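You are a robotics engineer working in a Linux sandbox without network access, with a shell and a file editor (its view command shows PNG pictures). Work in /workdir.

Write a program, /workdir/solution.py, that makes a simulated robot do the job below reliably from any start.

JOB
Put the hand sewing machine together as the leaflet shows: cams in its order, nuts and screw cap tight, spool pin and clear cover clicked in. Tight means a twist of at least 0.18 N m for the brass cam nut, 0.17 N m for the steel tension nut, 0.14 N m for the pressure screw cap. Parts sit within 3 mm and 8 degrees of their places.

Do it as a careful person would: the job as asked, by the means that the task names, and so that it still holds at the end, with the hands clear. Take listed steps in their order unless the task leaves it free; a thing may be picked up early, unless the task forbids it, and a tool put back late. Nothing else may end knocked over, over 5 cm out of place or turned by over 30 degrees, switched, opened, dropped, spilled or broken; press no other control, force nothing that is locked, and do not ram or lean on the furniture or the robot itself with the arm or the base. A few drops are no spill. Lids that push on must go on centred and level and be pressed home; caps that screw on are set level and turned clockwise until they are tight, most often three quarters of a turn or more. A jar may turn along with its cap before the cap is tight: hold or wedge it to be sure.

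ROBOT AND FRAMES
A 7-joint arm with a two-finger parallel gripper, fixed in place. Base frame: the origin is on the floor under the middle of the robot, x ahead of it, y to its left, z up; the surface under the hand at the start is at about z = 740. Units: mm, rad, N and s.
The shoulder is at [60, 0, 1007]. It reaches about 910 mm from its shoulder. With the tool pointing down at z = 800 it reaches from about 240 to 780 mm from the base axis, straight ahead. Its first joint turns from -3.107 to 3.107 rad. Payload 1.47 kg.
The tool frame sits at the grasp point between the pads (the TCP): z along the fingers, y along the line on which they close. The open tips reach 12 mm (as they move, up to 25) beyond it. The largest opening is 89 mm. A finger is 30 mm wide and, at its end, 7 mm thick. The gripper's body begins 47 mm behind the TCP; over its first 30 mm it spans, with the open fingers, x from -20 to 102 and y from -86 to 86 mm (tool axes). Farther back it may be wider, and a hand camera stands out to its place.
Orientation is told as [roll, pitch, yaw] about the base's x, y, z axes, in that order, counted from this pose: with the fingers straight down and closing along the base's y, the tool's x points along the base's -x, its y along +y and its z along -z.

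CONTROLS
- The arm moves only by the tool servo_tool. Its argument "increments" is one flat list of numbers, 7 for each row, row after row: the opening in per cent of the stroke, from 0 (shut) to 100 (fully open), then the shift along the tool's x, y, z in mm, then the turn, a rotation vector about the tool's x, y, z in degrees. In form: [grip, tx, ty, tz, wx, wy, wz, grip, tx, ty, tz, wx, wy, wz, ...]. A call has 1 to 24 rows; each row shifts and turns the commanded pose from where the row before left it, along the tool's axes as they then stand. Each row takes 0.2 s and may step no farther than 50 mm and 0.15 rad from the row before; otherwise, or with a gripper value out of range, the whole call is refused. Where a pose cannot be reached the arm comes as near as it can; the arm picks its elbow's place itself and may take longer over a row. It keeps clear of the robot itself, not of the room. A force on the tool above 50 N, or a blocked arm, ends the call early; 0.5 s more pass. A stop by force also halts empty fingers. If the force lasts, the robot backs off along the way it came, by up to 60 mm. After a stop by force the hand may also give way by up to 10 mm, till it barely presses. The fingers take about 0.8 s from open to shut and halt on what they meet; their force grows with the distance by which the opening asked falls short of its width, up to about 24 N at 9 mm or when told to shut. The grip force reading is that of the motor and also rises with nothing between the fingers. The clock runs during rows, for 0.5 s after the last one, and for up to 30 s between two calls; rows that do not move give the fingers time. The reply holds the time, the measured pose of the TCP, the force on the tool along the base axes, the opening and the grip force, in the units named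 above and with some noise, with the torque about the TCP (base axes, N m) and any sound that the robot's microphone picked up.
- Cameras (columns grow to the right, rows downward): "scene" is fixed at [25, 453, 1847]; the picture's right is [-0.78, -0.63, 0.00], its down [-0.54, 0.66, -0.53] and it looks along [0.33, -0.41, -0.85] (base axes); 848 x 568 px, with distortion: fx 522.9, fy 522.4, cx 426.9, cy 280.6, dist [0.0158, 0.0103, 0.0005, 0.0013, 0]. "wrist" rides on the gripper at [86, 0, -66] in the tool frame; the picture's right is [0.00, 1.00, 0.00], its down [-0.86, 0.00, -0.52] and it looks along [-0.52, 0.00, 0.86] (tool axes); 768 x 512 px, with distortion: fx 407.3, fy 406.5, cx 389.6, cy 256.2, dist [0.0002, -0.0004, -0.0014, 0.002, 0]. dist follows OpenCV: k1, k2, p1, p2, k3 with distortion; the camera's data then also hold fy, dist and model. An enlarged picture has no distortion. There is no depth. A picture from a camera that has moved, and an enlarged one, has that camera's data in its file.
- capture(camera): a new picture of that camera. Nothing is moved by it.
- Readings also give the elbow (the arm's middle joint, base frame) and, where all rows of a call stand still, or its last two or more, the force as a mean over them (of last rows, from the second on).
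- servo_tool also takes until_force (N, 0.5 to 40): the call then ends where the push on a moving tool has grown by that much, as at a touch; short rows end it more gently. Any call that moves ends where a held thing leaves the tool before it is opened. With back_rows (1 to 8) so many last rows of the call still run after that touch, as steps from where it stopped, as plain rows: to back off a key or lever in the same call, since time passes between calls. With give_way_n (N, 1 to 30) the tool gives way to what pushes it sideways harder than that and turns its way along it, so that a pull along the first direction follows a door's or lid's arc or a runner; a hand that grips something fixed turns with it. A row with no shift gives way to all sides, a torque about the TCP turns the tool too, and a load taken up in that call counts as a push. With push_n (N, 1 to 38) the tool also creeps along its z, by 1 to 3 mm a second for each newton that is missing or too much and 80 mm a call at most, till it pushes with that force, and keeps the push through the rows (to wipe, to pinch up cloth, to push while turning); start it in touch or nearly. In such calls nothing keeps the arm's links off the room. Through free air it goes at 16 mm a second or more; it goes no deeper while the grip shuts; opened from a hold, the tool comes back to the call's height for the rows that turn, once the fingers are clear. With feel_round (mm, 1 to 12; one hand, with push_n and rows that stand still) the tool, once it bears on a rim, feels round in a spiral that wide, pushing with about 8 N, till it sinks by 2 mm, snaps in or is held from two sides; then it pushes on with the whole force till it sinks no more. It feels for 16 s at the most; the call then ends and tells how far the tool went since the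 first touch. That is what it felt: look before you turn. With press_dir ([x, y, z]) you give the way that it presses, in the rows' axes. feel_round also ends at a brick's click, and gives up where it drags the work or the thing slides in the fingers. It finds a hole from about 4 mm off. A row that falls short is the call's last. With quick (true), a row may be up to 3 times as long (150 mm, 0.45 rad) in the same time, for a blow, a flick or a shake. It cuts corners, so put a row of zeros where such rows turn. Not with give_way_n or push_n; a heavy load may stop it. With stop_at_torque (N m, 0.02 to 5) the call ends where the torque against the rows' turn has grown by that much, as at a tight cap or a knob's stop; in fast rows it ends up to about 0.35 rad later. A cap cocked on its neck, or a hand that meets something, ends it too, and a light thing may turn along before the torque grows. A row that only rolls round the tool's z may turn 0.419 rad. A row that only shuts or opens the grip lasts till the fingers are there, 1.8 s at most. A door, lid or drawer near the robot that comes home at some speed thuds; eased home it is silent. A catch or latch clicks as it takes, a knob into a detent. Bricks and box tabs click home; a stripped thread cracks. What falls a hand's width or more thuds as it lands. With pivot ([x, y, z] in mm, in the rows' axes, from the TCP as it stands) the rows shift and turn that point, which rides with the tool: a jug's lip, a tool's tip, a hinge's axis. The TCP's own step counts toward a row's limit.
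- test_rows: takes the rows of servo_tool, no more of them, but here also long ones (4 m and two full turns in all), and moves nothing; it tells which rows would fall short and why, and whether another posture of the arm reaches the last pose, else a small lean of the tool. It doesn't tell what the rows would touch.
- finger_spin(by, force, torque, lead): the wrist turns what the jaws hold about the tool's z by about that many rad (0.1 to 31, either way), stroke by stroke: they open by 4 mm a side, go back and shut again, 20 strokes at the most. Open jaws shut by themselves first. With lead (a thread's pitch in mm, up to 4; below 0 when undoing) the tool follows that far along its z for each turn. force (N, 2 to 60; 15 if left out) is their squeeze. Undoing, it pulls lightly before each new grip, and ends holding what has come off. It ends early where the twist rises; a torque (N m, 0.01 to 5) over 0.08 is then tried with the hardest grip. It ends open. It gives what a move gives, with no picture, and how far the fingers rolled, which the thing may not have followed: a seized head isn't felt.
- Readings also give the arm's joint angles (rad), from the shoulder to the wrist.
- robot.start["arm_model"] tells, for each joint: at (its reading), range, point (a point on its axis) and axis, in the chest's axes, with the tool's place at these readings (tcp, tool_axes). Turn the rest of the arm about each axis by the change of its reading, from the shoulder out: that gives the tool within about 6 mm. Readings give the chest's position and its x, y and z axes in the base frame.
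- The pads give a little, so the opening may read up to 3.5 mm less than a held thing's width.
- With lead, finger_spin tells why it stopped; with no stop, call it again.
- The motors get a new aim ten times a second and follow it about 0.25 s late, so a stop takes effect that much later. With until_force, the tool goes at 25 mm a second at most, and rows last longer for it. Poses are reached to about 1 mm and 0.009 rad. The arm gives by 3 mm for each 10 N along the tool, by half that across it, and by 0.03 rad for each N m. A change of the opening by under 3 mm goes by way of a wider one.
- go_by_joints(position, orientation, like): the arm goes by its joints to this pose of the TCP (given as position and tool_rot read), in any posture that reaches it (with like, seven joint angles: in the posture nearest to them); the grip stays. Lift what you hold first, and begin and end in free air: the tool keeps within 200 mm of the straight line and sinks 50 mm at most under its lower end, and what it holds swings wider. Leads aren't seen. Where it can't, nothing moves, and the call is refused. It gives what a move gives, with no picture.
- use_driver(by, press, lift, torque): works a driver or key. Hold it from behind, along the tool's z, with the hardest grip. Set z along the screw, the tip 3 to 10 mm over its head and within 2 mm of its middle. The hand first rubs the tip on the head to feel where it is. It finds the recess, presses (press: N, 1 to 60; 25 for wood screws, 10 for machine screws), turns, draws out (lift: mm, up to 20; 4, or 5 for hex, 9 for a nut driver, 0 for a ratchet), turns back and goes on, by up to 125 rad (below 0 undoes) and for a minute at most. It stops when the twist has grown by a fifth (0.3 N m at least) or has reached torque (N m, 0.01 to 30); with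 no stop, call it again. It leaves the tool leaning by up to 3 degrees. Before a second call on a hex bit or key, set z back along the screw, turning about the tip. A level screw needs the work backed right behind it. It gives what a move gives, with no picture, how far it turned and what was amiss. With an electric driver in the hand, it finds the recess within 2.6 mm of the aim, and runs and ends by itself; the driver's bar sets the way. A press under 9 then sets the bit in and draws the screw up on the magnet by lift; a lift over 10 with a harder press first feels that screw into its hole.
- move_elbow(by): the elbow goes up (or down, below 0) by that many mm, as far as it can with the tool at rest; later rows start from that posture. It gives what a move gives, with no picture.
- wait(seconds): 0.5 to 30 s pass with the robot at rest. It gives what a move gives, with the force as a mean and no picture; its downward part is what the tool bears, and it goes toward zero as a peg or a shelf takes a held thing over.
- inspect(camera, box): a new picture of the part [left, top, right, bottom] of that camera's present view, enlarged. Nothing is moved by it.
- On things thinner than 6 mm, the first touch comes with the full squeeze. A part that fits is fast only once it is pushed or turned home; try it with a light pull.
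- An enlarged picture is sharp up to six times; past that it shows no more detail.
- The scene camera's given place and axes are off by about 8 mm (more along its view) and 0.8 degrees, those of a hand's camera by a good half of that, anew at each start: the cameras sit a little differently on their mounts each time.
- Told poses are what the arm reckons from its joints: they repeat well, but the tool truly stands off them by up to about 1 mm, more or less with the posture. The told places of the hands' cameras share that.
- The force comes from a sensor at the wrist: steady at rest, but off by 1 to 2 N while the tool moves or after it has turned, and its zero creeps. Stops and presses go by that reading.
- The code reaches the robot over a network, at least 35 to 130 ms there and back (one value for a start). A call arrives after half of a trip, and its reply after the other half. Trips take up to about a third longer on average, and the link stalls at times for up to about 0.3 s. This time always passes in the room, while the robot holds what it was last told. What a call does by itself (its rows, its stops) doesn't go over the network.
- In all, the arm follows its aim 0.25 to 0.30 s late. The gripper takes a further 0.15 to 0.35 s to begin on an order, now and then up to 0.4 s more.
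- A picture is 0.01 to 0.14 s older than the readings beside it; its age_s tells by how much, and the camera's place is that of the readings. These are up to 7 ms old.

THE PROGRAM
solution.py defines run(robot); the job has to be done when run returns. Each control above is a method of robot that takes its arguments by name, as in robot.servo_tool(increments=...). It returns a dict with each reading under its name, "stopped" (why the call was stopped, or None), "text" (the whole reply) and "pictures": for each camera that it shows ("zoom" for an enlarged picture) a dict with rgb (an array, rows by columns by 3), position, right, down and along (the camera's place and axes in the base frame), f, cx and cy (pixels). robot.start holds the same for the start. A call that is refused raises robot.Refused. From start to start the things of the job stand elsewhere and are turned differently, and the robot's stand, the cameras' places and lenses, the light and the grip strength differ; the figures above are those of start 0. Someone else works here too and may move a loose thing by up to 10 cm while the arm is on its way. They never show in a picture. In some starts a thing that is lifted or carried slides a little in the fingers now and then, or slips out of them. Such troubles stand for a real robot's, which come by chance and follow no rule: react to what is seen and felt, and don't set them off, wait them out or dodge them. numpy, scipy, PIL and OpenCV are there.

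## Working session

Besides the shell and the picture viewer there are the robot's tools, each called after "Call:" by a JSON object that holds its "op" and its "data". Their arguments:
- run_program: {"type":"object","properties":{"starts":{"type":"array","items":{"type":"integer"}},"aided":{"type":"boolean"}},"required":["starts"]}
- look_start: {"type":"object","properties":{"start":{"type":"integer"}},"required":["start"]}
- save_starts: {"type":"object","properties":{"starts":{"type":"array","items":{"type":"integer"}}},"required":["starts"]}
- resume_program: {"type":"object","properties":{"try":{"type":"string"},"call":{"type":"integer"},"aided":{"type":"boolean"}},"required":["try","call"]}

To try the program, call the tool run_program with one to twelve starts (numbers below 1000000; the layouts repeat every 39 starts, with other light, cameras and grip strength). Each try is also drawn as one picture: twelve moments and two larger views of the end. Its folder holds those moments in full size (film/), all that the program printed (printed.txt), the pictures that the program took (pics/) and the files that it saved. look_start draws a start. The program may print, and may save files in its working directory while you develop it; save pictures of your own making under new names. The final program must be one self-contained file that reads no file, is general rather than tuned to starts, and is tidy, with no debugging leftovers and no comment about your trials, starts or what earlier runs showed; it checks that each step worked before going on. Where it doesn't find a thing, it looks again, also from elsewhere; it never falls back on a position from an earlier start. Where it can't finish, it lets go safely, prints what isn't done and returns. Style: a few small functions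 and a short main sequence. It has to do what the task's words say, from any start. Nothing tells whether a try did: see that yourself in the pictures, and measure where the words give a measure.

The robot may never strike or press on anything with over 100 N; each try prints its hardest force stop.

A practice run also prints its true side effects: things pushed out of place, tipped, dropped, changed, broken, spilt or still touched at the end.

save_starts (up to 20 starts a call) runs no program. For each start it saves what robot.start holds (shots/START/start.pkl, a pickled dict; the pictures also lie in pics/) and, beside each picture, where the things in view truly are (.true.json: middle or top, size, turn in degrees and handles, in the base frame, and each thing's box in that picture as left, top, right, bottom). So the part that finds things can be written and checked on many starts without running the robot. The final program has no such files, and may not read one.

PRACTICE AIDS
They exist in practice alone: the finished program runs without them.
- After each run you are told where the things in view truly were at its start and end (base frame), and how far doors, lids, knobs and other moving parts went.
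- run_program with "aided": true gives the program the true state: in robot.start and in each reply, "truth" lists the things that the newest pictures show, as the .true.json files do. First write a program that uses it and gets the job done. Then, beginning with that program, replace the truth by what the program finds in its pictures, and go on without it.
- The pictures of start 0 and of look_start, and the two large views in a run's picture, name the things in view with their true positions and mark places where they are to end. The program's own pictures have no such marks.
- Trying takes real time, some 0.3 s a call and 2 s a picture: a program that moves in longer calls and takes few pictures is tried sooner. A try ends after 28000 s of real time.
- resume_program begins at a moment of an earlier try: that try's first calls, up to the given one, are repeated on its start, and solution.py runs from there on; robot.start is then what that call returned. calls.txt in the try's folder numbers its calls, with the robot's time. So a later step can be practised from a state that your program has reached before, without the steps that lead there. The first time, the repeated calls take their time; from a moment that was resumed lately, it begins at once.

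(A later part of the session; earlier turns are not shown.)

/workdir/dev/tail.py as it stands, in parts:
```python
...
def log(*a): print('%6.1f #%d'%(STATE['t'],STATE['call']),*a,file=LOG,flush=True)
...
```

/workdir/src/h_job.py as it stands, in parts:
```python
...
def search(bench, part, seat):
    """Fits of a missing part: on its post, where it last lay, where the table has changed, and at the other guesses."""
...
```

View /workdir/runs/024_start3/film.png

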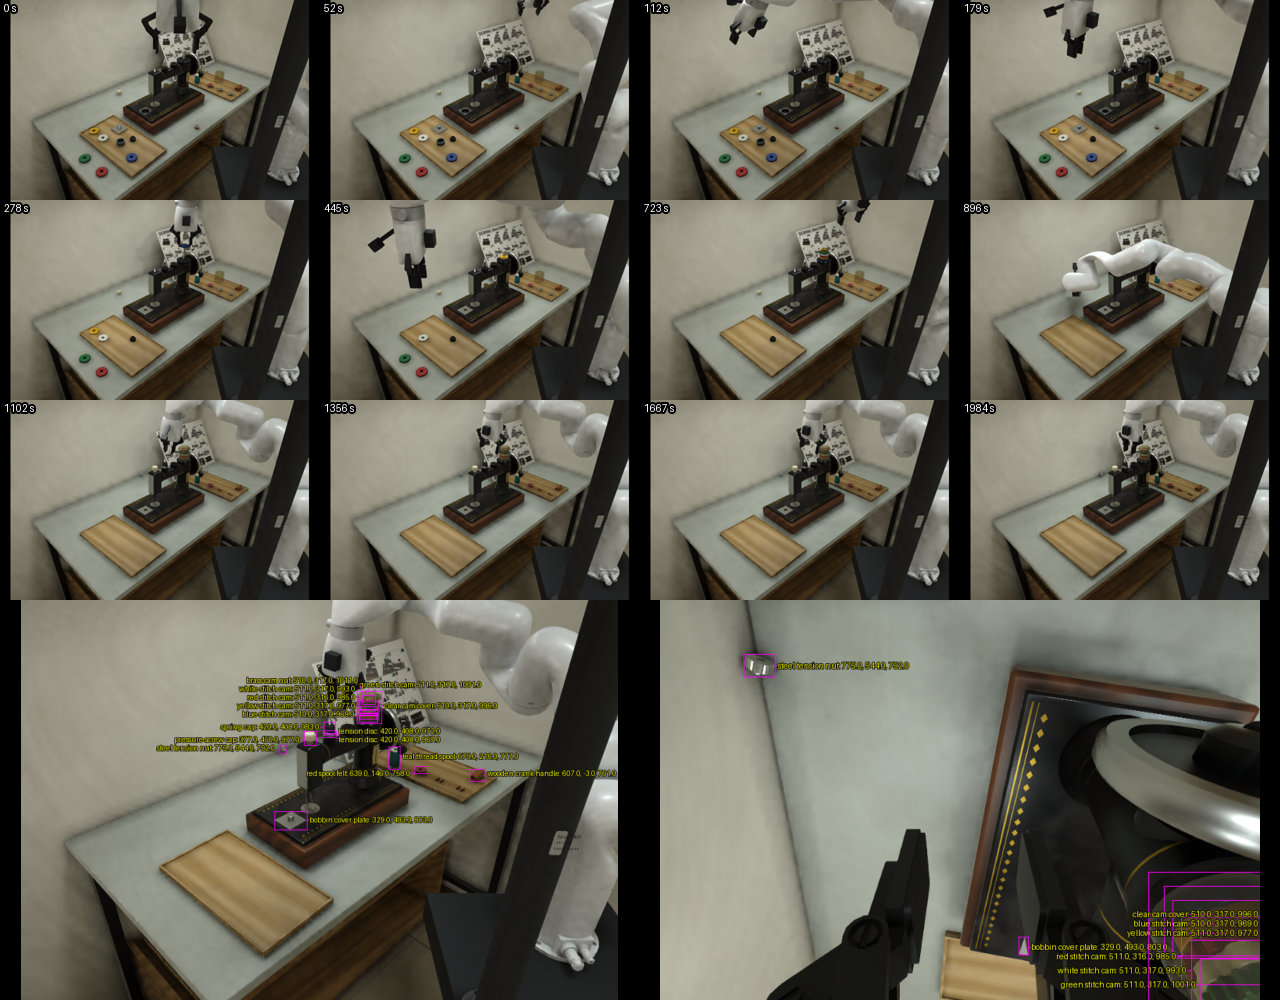

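```bash
cd /workdir && cat > dev/sup.py <<'EOF'
import re,glob,sys,collections
D=collections.defaultdict(lambda: collections.defaultdict(list))
for d in sum([glob.glob('/workdir/runs/%s_start*'%a) for a in sys.argv[1:]],[]):
    tag=None; stock=False
    for l in open(d+'/log.txt'):
        if 'STOCK' in l: stock=True
        if 'PROBE' in l: tag=l.split()[-1]
        m=re.search(r'LOC \d+ (\S+) (.*?) d \[(.*?)\] rot .* sup (\S+)',l)
        if m:
            who,kind,dd,s=m.groups(); dz=float(dd.split()[2]); k=kind.split()[-1] if kind.endswith(' cam') else kind
            if who=='look_on_post':
                if tag: D[k][tag].append('%s(%.0f)'%(s[1:],dz)); tag=None
                else: D[k]['post'].append('%s(%.0f)'%(s[1:],dz))
            elif who=='examine':
                if not stock: D[k]['stock'].append(s[1:])
            else: D[k][who].append(s[1:])
for k,v in D.items():
    print(k)
    for w,x in v.items():
        if w in('stock','sight','feel_hold') : x=sorted(x)[:9]
        print('   ',w,' '.join(x[:16]))
EOF
python3 dev/sup.py 024 022 | grep -v "post"
```

```text
crank handle
    stock .77 .80 .80 .81 .81 .82 .83 .83
    before .29(-51) .25(-51)
    sight .55 .55 .57 .58 .59 .60 .63 .69 .75
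    feel_hold .72 .79 .79 .85
    after .91(-1)
steel tension nut
    stock .73 .74 .75 .75 .75 .76 .76 .83
    before .49(-12) .40(-12) .37(-11)
    sight .75 .82 .82 .82 .82 .83 .86
    feel_hold .88 .91 .92 .94 .95
    after .75(-0) .77(0)
clear cover
    stock .08 .11 .14 .15 .18 .60 .74 .77 .78
    before .15(-23) .17(-30) .16(-34)
    sight .51 .59 .62 .63 .73
    feel_hold .63 .67 .68 .76 .81
    after .61(0) .66(0) .62(0)
tension disc
    stock .48 .86 .86 .86 .87 .87 .88 .88 .88
    before .22(-4) .80(-5) .29(-2) .76(-4) .25(0) .77(-3)
    sight .89 .91 .92 .92 .93 .93 .93 .93 .94
    feel_hold .84 .88 .89 .92 .93 .93 .94 .94 .94
    after .79(1) .83(1) .76(2) .67(2) .73(2) .83(1)
thread spool
    stock .88 .91 .91 .93 .93 .94 .94 .94
    before .17(-54) .25(-56)
    sight .85 .91 .93 .96
    feel_hold .82 .84 .84 .89
    after .86(1) .90(2)
spool pin
    stock .17 .86 .87 .88 .90 .90 .90 .93 .93
    before .12(2) .18(1)
    sight .68 .82 .83 .85 .90
    feel_hold .34 .49 .62 .69
    after .56(2) .42(-0)
spool felt
    stock .90 .91 .91 .94 .95 .96 .97 .97
    before .28(-0) .23(-0)
    sight .91 .93 .96 .98
    feel_hold .70 .72 .75 .81
    after .74(2) .72(0)
brass cam nut
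    stock .77 .77 .78 .80 .82 .85 .85 .85
    before .16(-10) .13(-10) .12(-3) .12(-5)
    sight .78 .79 .79 .82 .85 .85
    feel_hold .84 .84 .90 .91 .94
    after .80(1) .73(0) .78(0)
cam
    stock .78 .86 .88 .88 .89 .89 .90 .90 .90
    before .35(5) .43(-4) .52(-12) .50(6) .50(-2) .36(6) .45(-6) .53(-11) .48(5) .53(-2) .41(3) .55(-8) .53(-14) .49(4) .54(-4) .37(4)
    sight .77 .81 .82 .84 .87 .88 .88 .89 .89
    feel_hold .69 .69 .74 .78 .79 .79 .80 .80 .80
    after .71(-0) .81(0) .69(0) .84(1) .90(-0) .67(0) .72(2) .77(1) .84(2) .90(0) .67(-0) .74(0) .80(-1) .84(1) .93(-1) .75(-0)
bobbin
    stock .88 .90 .91 .91 .92 .93 .93 .95
    before .38(-1) .39(-3) .31(-1) .32(-2)
    sight .75 .84 .91 .91 .92 .93 .94 .95
    feel_hold .73 .75 .76 .78 .82 .83 .84 .87
    after .69(1) .68(1) .71(-2) .68(2)
cover plate
    stock .84 .84 .85 .86 .88 .90 .90 .91
    before .39(0) .46(1) .46(2) .50(2)
    sight .11 .17 .43 .75 .78 .80 .85 .87 .89
    feel_hold .81 .83 .84 .84 .85 .85 .86
    after .77(-0) .77(-1) .75(-1) .48(1)
screw cap
    stock .77 .78 .78 .80 .80 .83 .86 .86
    before .15(-5) .17(-5) .20(-3)
    sight .64 .64 .74 .77 .80
    feel_hold .74 .78 .79 .79 .81
    after .73(0) .82(1) .75(0)
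spring cup
    stock .88 .91 .91 .92 .93 .93 .96 .97
    before .52(-16) .50(-14) .49(-14)
    sight .89 .94 .95 .95 .98
    feel_hold .87 .88 .90 .94 .95
    after .86(0) .88(-0) .86(-0)
bobbin case
    stock .87 .88 .90 .90 .92 .92 .92 .94
    before .29(-3) .31(-3) .33(-3) .33(0)
    sight .87 .89 .90 .90 .91 .91 .93 .93 .94
    feel_hold .76 .80 .84 .84 .84 .84 .90 .91
    after .79(-1) .73(-2) .77(-0) .68(0)
```

```bash
cd /workdir && awk '/=== STEP cover plate/,/=== STEP blue/' runs/024_start1/log.txt | sed 's/Tz [^ ]* //; s/cpu.*//; s/  */ /g; s/rot \[[^]]*\]//' | grep "LOC\|CHANGES\|FAILED\|PLAN" | cut -c1-150
```

```text
 223.4 #168 LOC 33 look_on_post cover plate d [-0.3 -0.3 1.6]  sup 0.50 truth-fit [-132.4 37.9 -47.3] tilt 0 
 223.4 #168 PLAN cover plate [-264.1 34.3 9. ] zaxis 1.0 h 0.76 lean 0.29 -> h 0.94 lean 0.29 foot [11.6 0. 35.6] 
 233.3 #172 LOC 34 sight cover plate d [-0.4 0.2 -0. ]  sup 0.92 truth-fit [-0.8 -0. 0. ] tilt 0 
 242.3 #177 FAILED the cover plate is not in the fingers
 251.9 #184 LOC 35 look_on_post cover plate d [-0.4 -0.2 1.3]  sup 0.48 truth-fit [-219.3 45.6 -47. ] tilt 0 
 254.4 #187 LOC 36 examine cover plate d [ 10. -10.7 0. ]  sup 0.10 truth-fit [-67. 78.1 -0. ] tilt 0 
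 293.2 #217 CHANGES [[-170.0, -85.0, 60.0], [-82.0, -56.0, 60.0], [168.0, -94.0, 60.0], [-343.0, 65.0, 9.0], [-157.0, -118.0, 0.0], [135.0, 316.0, 0.0
 300.1 #220 LOC 37 examine cover plate d [-2.9 6.8 -0. ]  sup 0.58 truth-fit [-36.4 211.3 -51.5] tilt 0 
 303.9 #223 LOC 38 examine cover plate d [10. 1.8 0. ]  sup 0.25 truth-fit [-132. 258.8 -51.5] tilt 0 
 310.4 #226 LOC 39 examine cover plate d [10.7 17. 0. ]  sup 0.32 truth-fit [-282.2 446.2 -51.5] tilt 0 
 317.8 #229 LOC 40 examine cover plate d [-22.7 -10.9 -0. ]  sup 0.69 truth-fit [-0.8 0.9 -0. ] tilt 0 
 317.8 #229 PLAN cover plate [-350.9 41.2 9. ] zaxis 1.0 h 2.08 lean 0.29 -> h 0.76 lean 0.29 foot [11.6 0. 35.6] 
 326.0 #231 FAILED the arm did not get to the cover plate
 333.1 #237 LOC 41 look_on_post cover plate d [-0.2 -0.8 1.5]  sup 0.49 truth-fit [-219.4 46.1 -47.2] tilt 0 
 335.7 #240 LOC 42 examine cover plate d [ 10.4 -10.4 0. ]  sup 0.12 truth-fit [-67.4 77.9 -0. ] tilt 0 
 375.8 #270 CHANGES [[-83.0, -58.0, 60.0], [140.0, -92.0, 60.0], [-172.0, -86.0, 60.0], [-337.0, 66.0, 9.0], [-155.0, -118.0, 0.0], [-11.0, -106.0, 0.
 382.9 #273 LOC 43 examine cover plate d [ 3.1 11.8 -0. ]  sup 0.30 truth-fit [-123. 248.8 -51.5] tilt 0 
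 389.5 #276 LOC 44 examine cover plate d [23.2 6.2 -0. ]  sup 0.42 truth-fit [-276.7 436.8 -51.5] tilt 0 
 396.6 #279 LOC 45 examine cover plate d [-1.6 6.7 -0. ]  sup 0.52 truth-fit [-35.6 211.4 -51.5] tilt 0 
 400.8 #282 LOC 46 examine cover plate d [-20.7 1. -0. ]  sup 0.23 truth-fit [-8.1 -7.7 -0. ] tilt 0 
 404.9 #285 LOC 47 examine cover plate d [-2.8 -5.5 0. ]  sup 0.23 truth-fit [-23.8 257.5 9. ] tilt 0 
 409.6 #288 LOC 48 examine cover plate d [-8.8 9.6 -0. ]  sup 0.32 truth-fit [-128.1 335.8 9. ] tilt 0 
 415.2 #291 LOC 49 examine cover plate d [ 0.5 -2.8 0. ]  sup 0.19 truth-fit [116.4 13.7 9. ] tilt 0 
 418.7 #294 LOC 50 examine cover plate d [ 1.1 -1. 0. ]  sup 0.17 truth-fit [181.6 79. 9. ] tilt 0 
 422.2 #297 LOC 51 examine cover plate d [-0.2 -2.7 -0. ]  sup 0.17 truth-fit [90.9 -5.6 9. ] tilt 0 
 431.6 #301 LOC 52 examine cover plate d [ 4.7 -4.7 -0. ]  sup 0.25 truth-fit [-338.1 528.4 9. ] tilt 0 
 440.6 #305 LOC 53 examine cover plate d [ 1.6 -2.3 0. ]  sup 0.16 truth-fit [ 51.6 -50.4 9. ] tilt 0 
 440.6 #305 PLAN cover plate [-177.4 -82.9 60.5] zaxis 1.0 h -0.79 lean 0.29 -> h 0.94 lean 0.29 foot [11.6 0. 35.6] 
 450.6 #309 LOC 54 sight cover plate d [ 9.2 1.4 -0. ]  sup 0.17 truth-fit [-44.7 209.9 -51.5] tilt 0 
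 450.6 #309 FAILED the cover plate is not where it was seen
 459.7 #316 LOC 55 look_on_post cover plate d [-0.3 -0.2 1.2]  sup 0.46 truth-fit [-219.3 45.5 -46.9] tilt 0 
 463.0 #319 LOC 56 examine cover plate d [ 10.6 -10.7 0. ]  sup 0.12 truth-fit [-67.7 78.2 -0. ] tilt 0 
 503.5 #349 CHANGES [[-168.0, -84.0, 60.0], [-85.0, -58.0, 60.0], [162.0, -94.0, 60.0], [-337.0, 68.0, 9.0], [-152.0, -117.0, 0.0], [-325.0, 29.0, 9.0
 511.1 #352 LOC 57 examine cover plate d [-4.8 7.1 -0. ]  sup 0.56 truth-fit [-36.6 211. -51.5] tilt 0 
 515.6 #355 LOC 58 examine cover plate d [ 7.9 6.9 -0. ]  sup 0.35 truth-fit [-126.7 252.6 -51.5] tilt 0 
 522.0 #358 LOC 59 examine cover plate d [12.8 15.2 0. ]  sup 0.42 truth-fit [-280. 443.7 -51.5] tilt 0 
 529.6 #361 LOC 60 examine cover plate d [-21.8 -0.7 -0. ]  sup 0.26 truth-fit [-8.1 -7.1 -0. ] tilt 0 
 534.2 #364 LOC 61 examine cover plate d [17.2 23. 0. ]  sup 0.40 truth-fit [-46.9 230. 9. ] tilt 0 
 538.0 #367 LOC 62 examine cover plate d [-13.9 24.6 -0. ]  sup 0.35 truth-fit [ 3.1 3.7 -0. ] tilt 0 
 542.7 #370 LOC 63 examine cover plate d [ 1.1 -3.6 0. ]  sup 0.19 truth-fit [115.7 14.4 9. ] tilt 0 
 545.5 #373 LOC 64 examine cover plate d [ 0.2 -1.5 0. ]  sup 0.15 truth-fit [182.4 79.5 9. ] tilt 0 
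 548.2 #376 LOC 65 examine cover plate d [-1. -2.4 -0. ]  sup 0.19 truth-fit [91.7 -5.8 9. ] tilt 0 
 557.6 #380 LOC 66 examine cover plate d [ 4.5 -4.5 -0. ]  sup 0.24 truth-fit [-337.8 528.2 9. ] tilt 0 
 566.9 #384 LOC 67 examine cover plate d [ 1.7 -2. 0. ]  sup 0.15 truth-fit [ 51.5 -50.8 9. ] tilt 0 
 566.9 #384 PLAN cover plate [-176.9 -81.9 60.5] zaxis 1.0 h -0.26 lean 0.29 -> h 1.46 lean 0.29 foot [11.6 0. 35.6] 
 575.9 #388 LOC 68 sight cover plate d [-5.5 5.5 0. ]  sup 0.11 truth-fit [-31.1 205.5 -51.5] tilt 0 
 575.9 #388 FAILED the cover plate is not where it was seen
 584.7 #395 LOC 69 look_on_post cover plate d [-0.5 -0.2 1.1]  sup 0.48 truth-fit [-219.2 45.5 -46.8] tilt 0 
 587.4 #398 LOC 70 examine cover plate d [ 10.7 -10.7 0. ]  sup 0.12 truth-fit [-67.7 78.2 -0. ] tilt 0 
 627.6 #428 CHANGES [[163.0, -94.0, 60.0], [-337.0, 68.0, 9.0], [-167.0, -79.0, 60.0], [-334.0, 20.0, 9.0], [-88.0, -57.0, 60.0], [462.0, 310.0, 0.0]]
 631.5 #431 LOC 71 examine cover plate d [13.3 17.3 -0. ]  sup 0.44 truth-fit [-281.6 442.7 -51.5] tilt 0 
 640.1 #434 LOC 72 examine cover plate d [-16.6 5. -0. ]  sup 0.23 truth-fit [-13.3 -12.8 -0. ] tilt 0 
 644.8 #437 LOC 73 examine cover plate d [-8.9 4.9 -0. ]  sup 0.52 truth-fit [-36.7 211.1 -51.5] tilt 0 
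 649.5 #440 LOC 74 examine cover plate d [ 9.9 20.9 -0. ]  sup 0.23 truth-fit [-8. 7.3 -0. ] tilt 0 
 653.6 #443 LOC 75 examine cover plate d [7.2 5.8 0. ]  sup 0.30 truth-fit [-125. 250.6 -51.5] tilt 0 
 661.7 #446 LOC 76 examine cover plate d [-7.2 17.8 -0. ]  sup 0.28 truth-fit [-757.5 368.3 9. ] tilt 0 
 672.2 #450 LOC 77 examine cover plate d [ 1.2 -3.8 0. ]  sup 0.17 truth-fit [115.6 14.6 9. ] tilt 0 
 674.9 #453 LOC 78 examine cover plate d [ 1. -1.4 0. ]  sup 0.16 truth-fit [181.7 79.3 9. ] tilt 0 
 677.7 #456 LOC 79 examine cover plate d [-0.7 -2.7 -0. ]  sup 0.18 truth-fit [91.4 -5.6 9. ] tilt 0 
 686.3 #460 LOC 80 examine cover plate d [ 4.8 -4.8 -0. ]  sup 0.25 truth-fit [-338.1 528.5 9. ] tilt 0 
 694.5 #464 LOC 81 examine cover plate d [ 2.4 -2.7 0. ]  sup 0.16 truth-fit [ 50.8 -50.1 9. ] tilt 0 
 694.5 #464 PLAN cover plate [-176.8 -81.8 60.5] zaxis 1.0 h 1.48 lean 0.29 -> h 1.64 lean 0.29 foot [11.6 0. 35.6] 
 704.0 #468 LOC 82 sight cover plate d [-6. 1.8 -0. ]  sup 0.43 truth-fit [-30.8 209.3 -51.5] tilt 0 
 711.4 #472 FAILED the cover plate is not in the fingers
 722.0 #479 LOC 83 look_on_post cover plate d [-0.2 -0.4 1.6]  sup 0.49 truth-fit [-219.4 45.7 -47.3] tilt 0 
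 725.3 #482 LOC 84 examine cover plate d [ 10.6 -10.7 0. ]  sup 0.12 truth-fit [-67.7 78.2 -0. ] tilt 0 
 764.6 #512 CHANGES [[157.0, -92.0, 60.0], [-340.0, 68.0, 9.0], [-88.0, -57.0, 60.0], [206.0, -132.0, 0.0], [49.0, -74.0, 60.0], [41.0, -112.0, 0.0]]
 768.3 #515 LOC 85 examine cover plate d [17.2 12.8 -0. ]  sup 0.46 truth-fit [-282.4 441.9 -51.5] tilt 0 
 776.5 #518 LOC 86 examine cover plate d [-24.8 -12.8 -0. ]  sup 0.31 truth-fit [-2.9 2.9 -0. ] tilt 0 
 781.5 #521 LOC 87 examine cover plate d [18.3 -5.4 0. ]  sup 0.30 truth-fit [-136.1 261.7 -51.5] tilt 0 
 788.8 #524 LOC 88 examine cover plate d [-1.7 10.7 0. ]  sup 0.02 truth-fit [-270.8 506.6 9. ] tilt 0 
 794.1 #527 LOC 89 examine cover plate d [ 3.3 12.8 -0. ]  sup 0.32 truth-fit [-204.8 352.8 -51.5] tilt 0 
 797.8 #530 LOC 90 examine cover plate d [4. 6.4 0. ]  sup 0.12 truth-fit [-173.7 380.4 9. ] tilt 0 
 806.3 #533 LOC 91 examine cover plate d [ 0.2 -3.6 0. ]  sup 0.16 truth-fit [116.7 14.5 9. ] tilt 0 
 809.1 #536 LOC 92 examine cover plate d [ 0.6 -1.4 0. ]  sup 0.13 truth-fit [182. 79.4 9. ] tilt 0 
 811.8 #539 LOC 93 examine cover plate d [-0.8 -1.8 -0. ]  sup 0.22 truth-fit [91.4 -6.4 9. ] tilt 0 
 821.2 #543 LOC 94 examine cover plate d [ 4.7 -4.7 -0. ]  sup 0.24 truth-fit [-338. 528.4 9. ] tilt 0 
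 829.5 #547 LOC 95 examine cover plate d [ 1.1 -3.1 0. ]  sup 0.15 truth-fit [ 52.1 -49.7 9. ] tilt 0 
 833.3 #550 LOC 96 look_on_post cover plate d [-0.5 -0.1 0.8]  sup 0.48 truth-fit [-219.1 45.5 -46.5] tilt 0 
```

```bash
cd /workdir; wc -l src/*.py dev/tail.py; cat build.sh; cat src/a_base.py
```

```text
  384 src/a_base.py
   98 src/b_machine.py
   41 src/c_table.py
  169 src/d_parts.py
  203 src/e_bench.py
  118 src/f_plan.py
   96 src/g_skills.py
  164 src/h_job.py
   96 dev/tail.py
 1369 total
#!/bin/bash
cd /workdir; cat src/*.py > solution.py; if [ "$1" != final ]; then cat dev/tail.py $1 >> solution.py; fi; python3 -c "import ast;ast.parse(open('solution.py').read())" && wc -l solution.py
"""Puts the hand sewing machine together as its leaflet shows, guided by the wrist camera and by touch."""
from collections import namedtuple
from contextlib import suppress
from copy import copy
from functools import cached_property
from itertools import pairwise, product

import cv2
import numpy as np
from scipy.optimize import least_squares, linear_sum_assignment
from scipy.signal import fftconvolve
from scipy.spatial.transform import Rotation

TABLE = 740.0                       # height of the table top; the calibration refines it
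TRAVEL = 1120.0                     # at this height the hand and its load pass over everything
SHOULDER = np.array([60.0, 0.0, 1007.0])
UPPER_ARM, FOREARM = 297.7, 351.2
SHORTEST, LONGEST = 150.0, 640.0    # the wrist joint works between these distances from the shoulder
LENS = np.array([86.0, 0.0, -66.0])  # the wrist camera's place in the tool frame
UP = np.array([0.0, 0.0, 1.0])
STROKE = 88.8
QUARTER = np.pi / 2
HAND = [list(product((-16, 16), (43 * side, wide * side), span)) for side in (-1, 1)  # corners of the open hand's parts
        for wide, span in ((54, (-10, 13)), (68, (-35, -8)))] + [list(product((-25, 22), (-60, 60), (-50, -47)))]


class Failed(Exception):
    """A step did not work."""


# ---------------------------------------------------------------- geometry

def turn(angle):
    cos, sin = np.cos(angle), np.sin(angle)
    return np.array([[cos, -sin, 0], [sin, cos, 0], [0, 0, 1]])


def attitude(heading, lean=0.0):
    """Tool axes: the camera side faces `heading`, and the hand's body tips that way by `lean`."""
    cos, sin = np.cos(lean), np.sin(lean)
    return turn(heading) @ [[cos, 0, -sin], [0, -1, 0], [-sin, 0, -cos]]


def azimuth(point):
    return np.arctan2(point[..., 1] - SHOULDER[1], point[..., 0] - SHOULDER[0])


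def wrap(angle, period=2 * np.pi):
    return (angle + period / 2) % period - period / 2


def unit(vector):
    return vector / (np.linalg.norm(vector, axis=-1, keepdims=True) + 1e-12)


def grid(xs, ys, z):
    x, y = np.meshgrid(xs, ys)
    return np.stack([x, y, np.full(x.shape, float(z))], -1)


class Frame(namedtuple('Frame', 'origin axes')):
    """A right-handed frame within the base frame."""

    def out(self, *point):
        return self.origin + np.asarray(point if len(point) == 3 else point[0], float) @ self.axes.T

    def into(self, point):
        return (np.asarray(point, float) - self.origin) @ self.axes

    def chain(self, inner):
        return Frame(self.out(inner.origin), self.axes @ inner.axes)

    def relate(self, other):
        return Frame(self.into(other.origin), self.axes.T @ other.axes)

    def moved(self, shift):
        return Frame(self.origin + shift, self.axes)

    def nudged(self, shift, spin):
        return self.chain(Frame(shift, Rotation.from_rotvec(spin).as_matrix()))

    @property
    def yaw(self):
        along = self.axes[:, 0 if self.upright else 2]
        return np.arctan2(along[1], along[0])

    @property
    def upright(self):
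        return abs(self.axes[2, 2]) > 0.7


class Block(namedtuple('Block', 'frame half_x half_y height rounding', defaults=[0.0])):
    """An obstacle: a box or, with rounding, a cylinder round the origin of its frame, with no room under it."""

    def distance(self, points):
        """How far the points lie outside; below zero inside."""
        q = self.frame.into(points)
        x, y, z = np.abs(q[..., 0]) - self.half_x, np.abs(q[..., 1]) - self.half_y, q[..., 2] - self.height
        flat = np.hypot(np.maximum(x, 0), np.maximum(y, 0)) + np.minimum(np.maximum(x, y), 0) - self.rounding
        return np.hypot(np.maximum(flat, 0), np.maximum(z, 0)) + np.minimum(np.maximum(flat, z), 0)

    def corners(self):
        half = np.array([self.half_x + self.rounding, self.half_y + self.rounding, self.height])
        return self.frame.out(half * list(product((-1, 1), (-1, 1), (-1, 1))))


def box(frame, x0, x1, y0, y1, height):
    return Block(Frame(frame.out((x0 + x1) / 2, (y0 + y1) / 2, height / 2), frame.axes), (x1 - x0) / 2, (y1 - y0) / 2, height / 2)


def skeleton(point, heading, lean):
    """The wrist joint and the forearm's direction for tool poses, and the joint angles that roughly give them."""
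    along = attitude(heading, lean)[:, 2]
    flange = np.asarray(point, float) - 246.8 * along
    side, outward = azimuth(flange), unit((flange - SHOULDER) * [1, 1, 0])
    wrist = flange - 76 * unit(outward - np.multiply.outer(outward @ along, along))
    span = np.linalg.norm(wrist - SHOULDER, axis=-1)
    rise, bend = np.arccos(np.clip([(UPPER_ARM ** 2 + span ** 2 - FOREARM ** 2) / (2 * UPPER_ARM * span),
                                    (span ** 2 - UPPER_ARM ** 2 - FOREARM ** 2) / (2 * UPPER_ARM * FOREARM)], -1, 1))
    tilt = np.arctan2(((wrist - SHOULDER) * outward).sum(-1), wrist[..., 2] - SHOULDER[2]) - rise
    slope = tilt + bend + 0.22
    forearm = np.sin(slope)[..., None] * outward + np.multiply.outer(np.cos(slope), UP)
    return wrist, forearm, [side, tilt - 0.18, 0.0, bend + 0.4, 0.0, np.pi + lean * np.cos(heading - side) - slope, side - heading]


def within_reach(point, heading, lean):
    """The point, drawn in towards the robot as far as the arm needs."""
    point = np.array(point, float)
    for _ in range(60):
        if np.linalg.norm(skeleton(point, heading, lean)[0] - SHOULDER) > LONGEST - 4:
            point[:2] -= 6 * unit(point[:2] - SHOULDER[:2])
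    return point


def column(point, heading, lean):
    """The poses that lead from a point up to travelling height."""
    levels = [*np.arange(point[2] + 40, TRAVEL, 40), max(TRAVEL, point[2])]
    return [(within_reach([*point[:2], z], heading, lean), heading, lean) for z in levels]


def bearing(axes, near):
    """Heading and lean of tool axes; the heading within half a turn of `near`."""
    return near + wrap(np.arctan2(axes[0, 1], -axes[1, 1]) - near), np.arctan2(-axes[2, 0], -axes[2, 2])


# ---------------------------------------------------------------- pictures
# An outline is an array of edge elements, each a pair of near points.

class View:
    """One picture, the tool's frame when it was taken, and the camera's frame, which follows from its mount."""

    def __init__(self, picture, tool, mount):
        self.rgb, self.tool, self.eye = np.asarray(picture['rgb']), tool, tool.chain(mount)
        self.colours = self.rgb.astype(np.float32)
        self.focal = np.array([picture['f'], picture.get('fy', picture['f'])])
        self.centre = np.array([picture['cx'], picture['cy']])
        self.dist = np.array(picture.get('dist', np.zeros(5)), float)

    def pixel(self, points):
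        q = self.eye.into(points)
        x, y = np.moveaxis(np.clip(q[..., :2] / np.maximum(q[..., 2:], 1), -3, 3), -1, 0)
        k1, k2, p1, p2, _ = self.dist
        r = x * x + y * y
        gain = 1 + k1 * r + k2 * r * r + 2 * p1 * y + 2 * p2 * x
        return np.stack([x * gain + p2 * r, y * gain + p1 * r], -1) * self.focal + self.centre

    def rays(self, pixels):
        lens = np.array([[self.focal[0], 0, self.centre[0]], [0, self.focal[1], self.centre[1]], [0, 0, 1]])
        flat = cv2.undistortPoints(np.asarray(pixels, float).reshape(-1, 1, 2), lens, self.dist)[:, 0]
        return np.c_[flat, np.ones(len(flat))] @ self.eye.axes.T

    def sample(self, points):
        """Colours at a two-dimensional array of points; NaN outside the picture."""
        where = self.pixel(points).astype(np.float32)
        return cv2.remap(self.colours, where[..., 0], where[..., 1], cv2.INTER_LINEAR,
                         borderMode=cv2.BORDER_CONSTANT, borderValue=(np.nan,) * 3)

    def without(self, blocks):
        """A copy in which these blocks and the open hand are blanked out."""
        view = copy(self)
        view.colours = self.colours.copy()
        for corners in [block.corners() for block in blocks] + [self.tool.out(corners) for corners in HAND]:
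            corners = corners[self.eye.into(corners)[:, 2] > 10]
            if len(corners) > 2:
                cv2.fillConvexPoly(view.colours, cv2.convexHull(self.pixel(corners).astype(np.int32)), (np.nan,) * 3)
        return view

    def trace(self, edges, reach):
        """The picture's edge within `reach` mm across each edge element.

        Returns the pixels found, the normals, and weights that turn pixels into mm (0 where no edge shows)."""
        ends = self.pixel(edges)
        normals = unit((ends[:, 1] - ends[:, 0]) @ [[0, 1], [-1, 0]])
        scale = self.focal[0] / self.eye.into(edges[:, 0])[:, 2].mean()
        steps = np.arange(-int(reach * scale) - 3, int(reach * scale) + 3.1, 0.5)
        where = (ends[:, :1] + normals[:, None] * steps[:, None]).astype(np.float32)
        profile = cv2.remap(self.soft, where[..., 0], where[..., 1], cv2.INTER_CUBIC, borderMode=cv2.BORDER_REPLICATE)
        slope = np.linalg.norm(profile[:, 2:] - profile[:, :-2], axis=2)
        crest = (slope[:, 1:-1] >= slope[:, 2:]) & (slope[:, 1:-1] >= slope[:, :-2])
        liking = np.sqrt(slope[:, 1:-1]) * np.exp(-0.5 * (steps[2:-2] / (reach * scale)) ** 2) * crest
        best = liking.argmax(1)
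        before, at, after = (slope[np.arange(len(best)), best + k] for k in range(3))
        shift = steps[best + 2] + np.clip(0.25 * (before - after) / np.minimum(before - 2 * at + after, -1e-6), -1, 1)
        shown = (at > self.grain) & (liking.max(1) > 0) & self.holds(ends[:, 0])
        return ends[:, 0] + normals * shift[:, None], normals, shown / scale

    def holds(self, pixels, margin=4):
        return ((pixels > margin) & (pixels < np.array(self.rgb.shape[1::-1]) - margin)).all(-1)

    @cached_property
    def soft(self):
        return cv2.GaussianBlur(np.sqrt(self.rgb.astype(np.float32)) * 16, (0, 0), 1.2)

    @cached_property
    def grain(self):
        """The slope that an edge must have to stand out from the picture's noise."""
        return 1.0 + 3 * np.median(np.linalg.norm(np.diff(self.soft[::8], axis=1), axis=2))


def misfit(view, edges, traced):
    """How far, in mm, the edge elements lie from the traced edges."""
    pixels, normals, weights = traced
    return ((view.pixel(edges[:, 0]) - pixels) * normals).sum(1) * weights


def line(start, end, count=10):
    points = np.linspace(start, end, count)
    return np.stack([points, points + 0.1 * unit(points[-1] - points[0])], 1)


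def rim(radius, z, lobes=0):
    count = int(20 + 3.3 * radius + 2 * lobes)
    angle = 2 * np.pi * (np.arange(count)[:, None] + [0.5, 0.51]) / count
    radius = radius + (1.35 * np.cos(lobes * angle) if lobes else 0)
    return np.stack([radius * np.cos(angle), radius * np.sin(angle), np.full(angle.shape, z)], -1)


def square(half, z):
    side = line([half, -0.85 * half, z], [half, 0.85 * half, z], int(8 + 0.7 * half))
    return np.concatenate([side @ turn(k * QUARTER) for k in range(4)])


# ---------------------------------------------------------------- the arm

class Arm:
    """Keeps track of the commanded pose (point, heading, lean) and turns goals into servo rows."""

    def __init__(self, robot):
        self.robot, self.opening, self.heard = robot, STROKE, ''
        self.take(robot.start)
        self.resync()
        camera = robot.start['pictures']['wrist']
        axes = Rotation.from_matrix(np.transpose([camera['right'], camera['down'], camera['along']])).as_matrix()
        self.mount = Frame(self.tool.into(camera['position']), self.tool.axes.T @ axes)

    def take(self, reply):
        self.reply = reply
        axes = Rotation.from_euler('xyz', reply['tool_rot']).as_matrix() @ np.diag([-1.0, 1.0, -1.0])
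        self.tool = Frame(np.array(reply['position'], float), axes)
        self.width = reply['gripper_width']
        self.heard += ''.join(row for row in reply['text'].splitlines() if row.startswith('heard'))
        return reply

    def resync(self):
        self.point, self.axes = self.tool
        self.heading, self.lean = bearing(self.axes, azimuth(self.point) - self.reply['joint angles'][6])

    def servo(self, rows, **options):
        """Rows of shift and turn at the present opening; True if the robot ended them early."""
        grip = float(np.clip(self.opening / STROKE * 100, 0, 100))
        for first in range(0, len(rows), 24):
            numbers = [float(v) for row in rows[first:first + 24] for v in (grip, *row)]
            if self.take(self.robot.servo_tool(increments=numbers, **options))['stopped']:
                return True
        return False

    def follow(self, poses, step=45.0, **options):
        """Go through (point, heading, lean) poses in straight lines; True if the last was reached."""
        last, at, axes = np.r_[self.point, self.heading, self.lean], self.point, attitude(self.heading, self.lean)
        askew = Rotation.from_matrix(self.axes.T @ axes).as_rotvec(degrees=True)
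        count = int(np.ceil(np.linalg.norm(askew) / 8 - 0.01))
        rows = [[0, 0, 0, *askew / count] for _ in range(count)]
        for pose in (np.r_[tuple(p)] for p in poses):
            change = pose - last
            count = max(1, int(np.ceil(max(np.linalg.norm(change[:3]) / step, np.linalg.norm(change[3:]) / 0.135))))
            for between in np.linspace(last, pose, count + 1)[1:]:
                turned = attitude(*between[3:])
                spin = Rotation.from_matrix(axes.T @ turned).as_rotvec(degrees=True)
                rows.append([*(between[:3] - at) @ axes, *spin])
                at, axes = between[:3], turned
            last = pose
        stopped = self.servo(rows, **options)
        on_line = stopped and "row's line" in self.reply['stopped']
        if on_line:
            way = unit(at - self.point)
            at = self.point + way * ((self.tool.origin - self.point) @ way)
        if on_line or not (stopped or 'out of reach' in self.reply['text']):
            self.point, self.axes, self.heading, self.lean = at, axes, last[3], last[4]
            return not stopped
        self.resync()
        return False

    def move(self, point, heading=None, lean=None, **options):
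        heading = self.heading if heading is None else heading
        return self.follow([(point, heading, self.lean if lean is None else lean)], **options)

    def swing(self, point, heading, lean):
        """Go in an arc round the robot to a pose high up; True if it was reached. The arc keeps under the wall shelf."""
        ends = [[azimuth(at), np.linalg.norm((at - SHOULDER)[:2]), at[2], *angles]
                for at, *angles in ((self.point, self.heading, self.lean), (point, heading, lean))]
        ways = np.linspace(*ends, int(abs(ends[1][0] - ends[0][0]) / 0.25) + 2)[1:]
        return self.follow([(within_reach(np.r_[SHOULDER[:2], z] + turn(side) @ [radius, 0, 0], *angles), *angles)
                            for side, radius, z, *angles in ways])

    def unfold(self):
        """Open the hand, draw it in, and take the posture with the elbow up and the wrist in the middle of its range."""
        side = float(np.clip(azimuth(self.point), -0.3, 1.0))
        point, self.opening = np.r_[SHOULDER[:2], TRAVEL + 40] + turn(side) @ [300, 0, 0], STROKE
        self.swing(point, side, 0.0)
        with suppress(self.robot.Refused):
            self.take(self.robot.go_by_joints(position=point.tolist(), orientation=[0.0, 0.0, float(wrap(side - np.pi))],
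                                              like=[float(angle) for angle in skeleton(point, side, 0.0)[2]]))
        self.resync()

    def rise(self):
        if self.point[2] < TRAVEL - 1 or abs(self.opening - self.width) > 4:
            self.follow(column(self.point, self.heading, self.lean))

    def travel(self, point, heading, lean):
        """Up, across and, with the elbow high, down to a pose; True if it was reached."""
        poses = [*column(point, heading, lean)[::-1], (within_reach(point, heading, lean), heading, lean)]
        self.rise()
        across = self.swing(*poses[0])
        if abs(self.reply['joint angles'][2]) > 0.4:
            self.take(self.robot.move_elbow(by=300))
        return across and self.follow(poses[1:])

    def steer(self, point, heading, lean, **options):
        """A short move that makes up for what the arm falls short of its aim; True if it got there."""
        arrived = self.move(point, heading, lean, step=20, **options)
        for _ in range(2):
            if arrived and 0.6 < np.linalg.norm((point - self.tool.origin)[:2]) < 4:
                self.move(self.point + point - self.tool.origin)
        return arrived

    def advance(self, shift, force):
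        """Go slowly in a straight line until something is touched."""
        self.move(self.point + shift, step=4, until_force=force)

    def press(self, direction, force, **options):
        """Push with a steady force."""
        self.servo([np.zeros(6)] * 3, push_n=force, press_dir=(direction @ self.axes).tolist(), **options)
        self.resync()

    def grip(self, opening):
        self.opening = opening
        self.servo([np.zeros(6)])

    def roll(self, heading, step, **options):
        """Turn the upright hand about its own axis; True if it got all the way."""
        count = max(1, int(np.ceil(abs(heading - self.heading) / step)))
        if self.servo([[0, 0, 0, 0, 0, np.degrees(self.heading - heading) / count]] * count, **options):
            self.resync()
            return False
        self.axes, self.heading = self.axes @ turn(self.heading - heading), heading
        return True

    def look_at(self, point, size):
        """An enlarged picture of what lies within `size` mm of a point."""
        wide = View(self.robot.start['pictures']['wrist'], self.tool, self.mount)
        whole = np.array(wide.rgb.shape[1::-1])
        half = whole * np.clip(size * wide.focal[0] / np.linalg.norm(point - wide.eye.origin) / whole[1], 1 / 12, 0.45)
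        middle = np.clip(wide.pixel(point), half, whole - half)
        reply = self.robot.inspect(camera='wrist', box=[int(v) for v in (*(middle - half), *(middle + half))])
        return View(reply['pictures']['zoom'], self.tool, self.mount)

    def place_eye(self, eye, heading, lean):
        """Bring the camera to rest at `eye`, or as near to it as the arm reaches."""
        self.swing(eye - attitude(heading, lean) @ LENS, heading, lean)
        self.take(self.robot.wait(seconds=0.5))

    def look_from(self, eye, heading, lean):
        self.place_eye(eye, heading, lean)
        return View(self.robot.capture(camera='wrist')['pictures']['wrist'], self.tool, self.mount)
```

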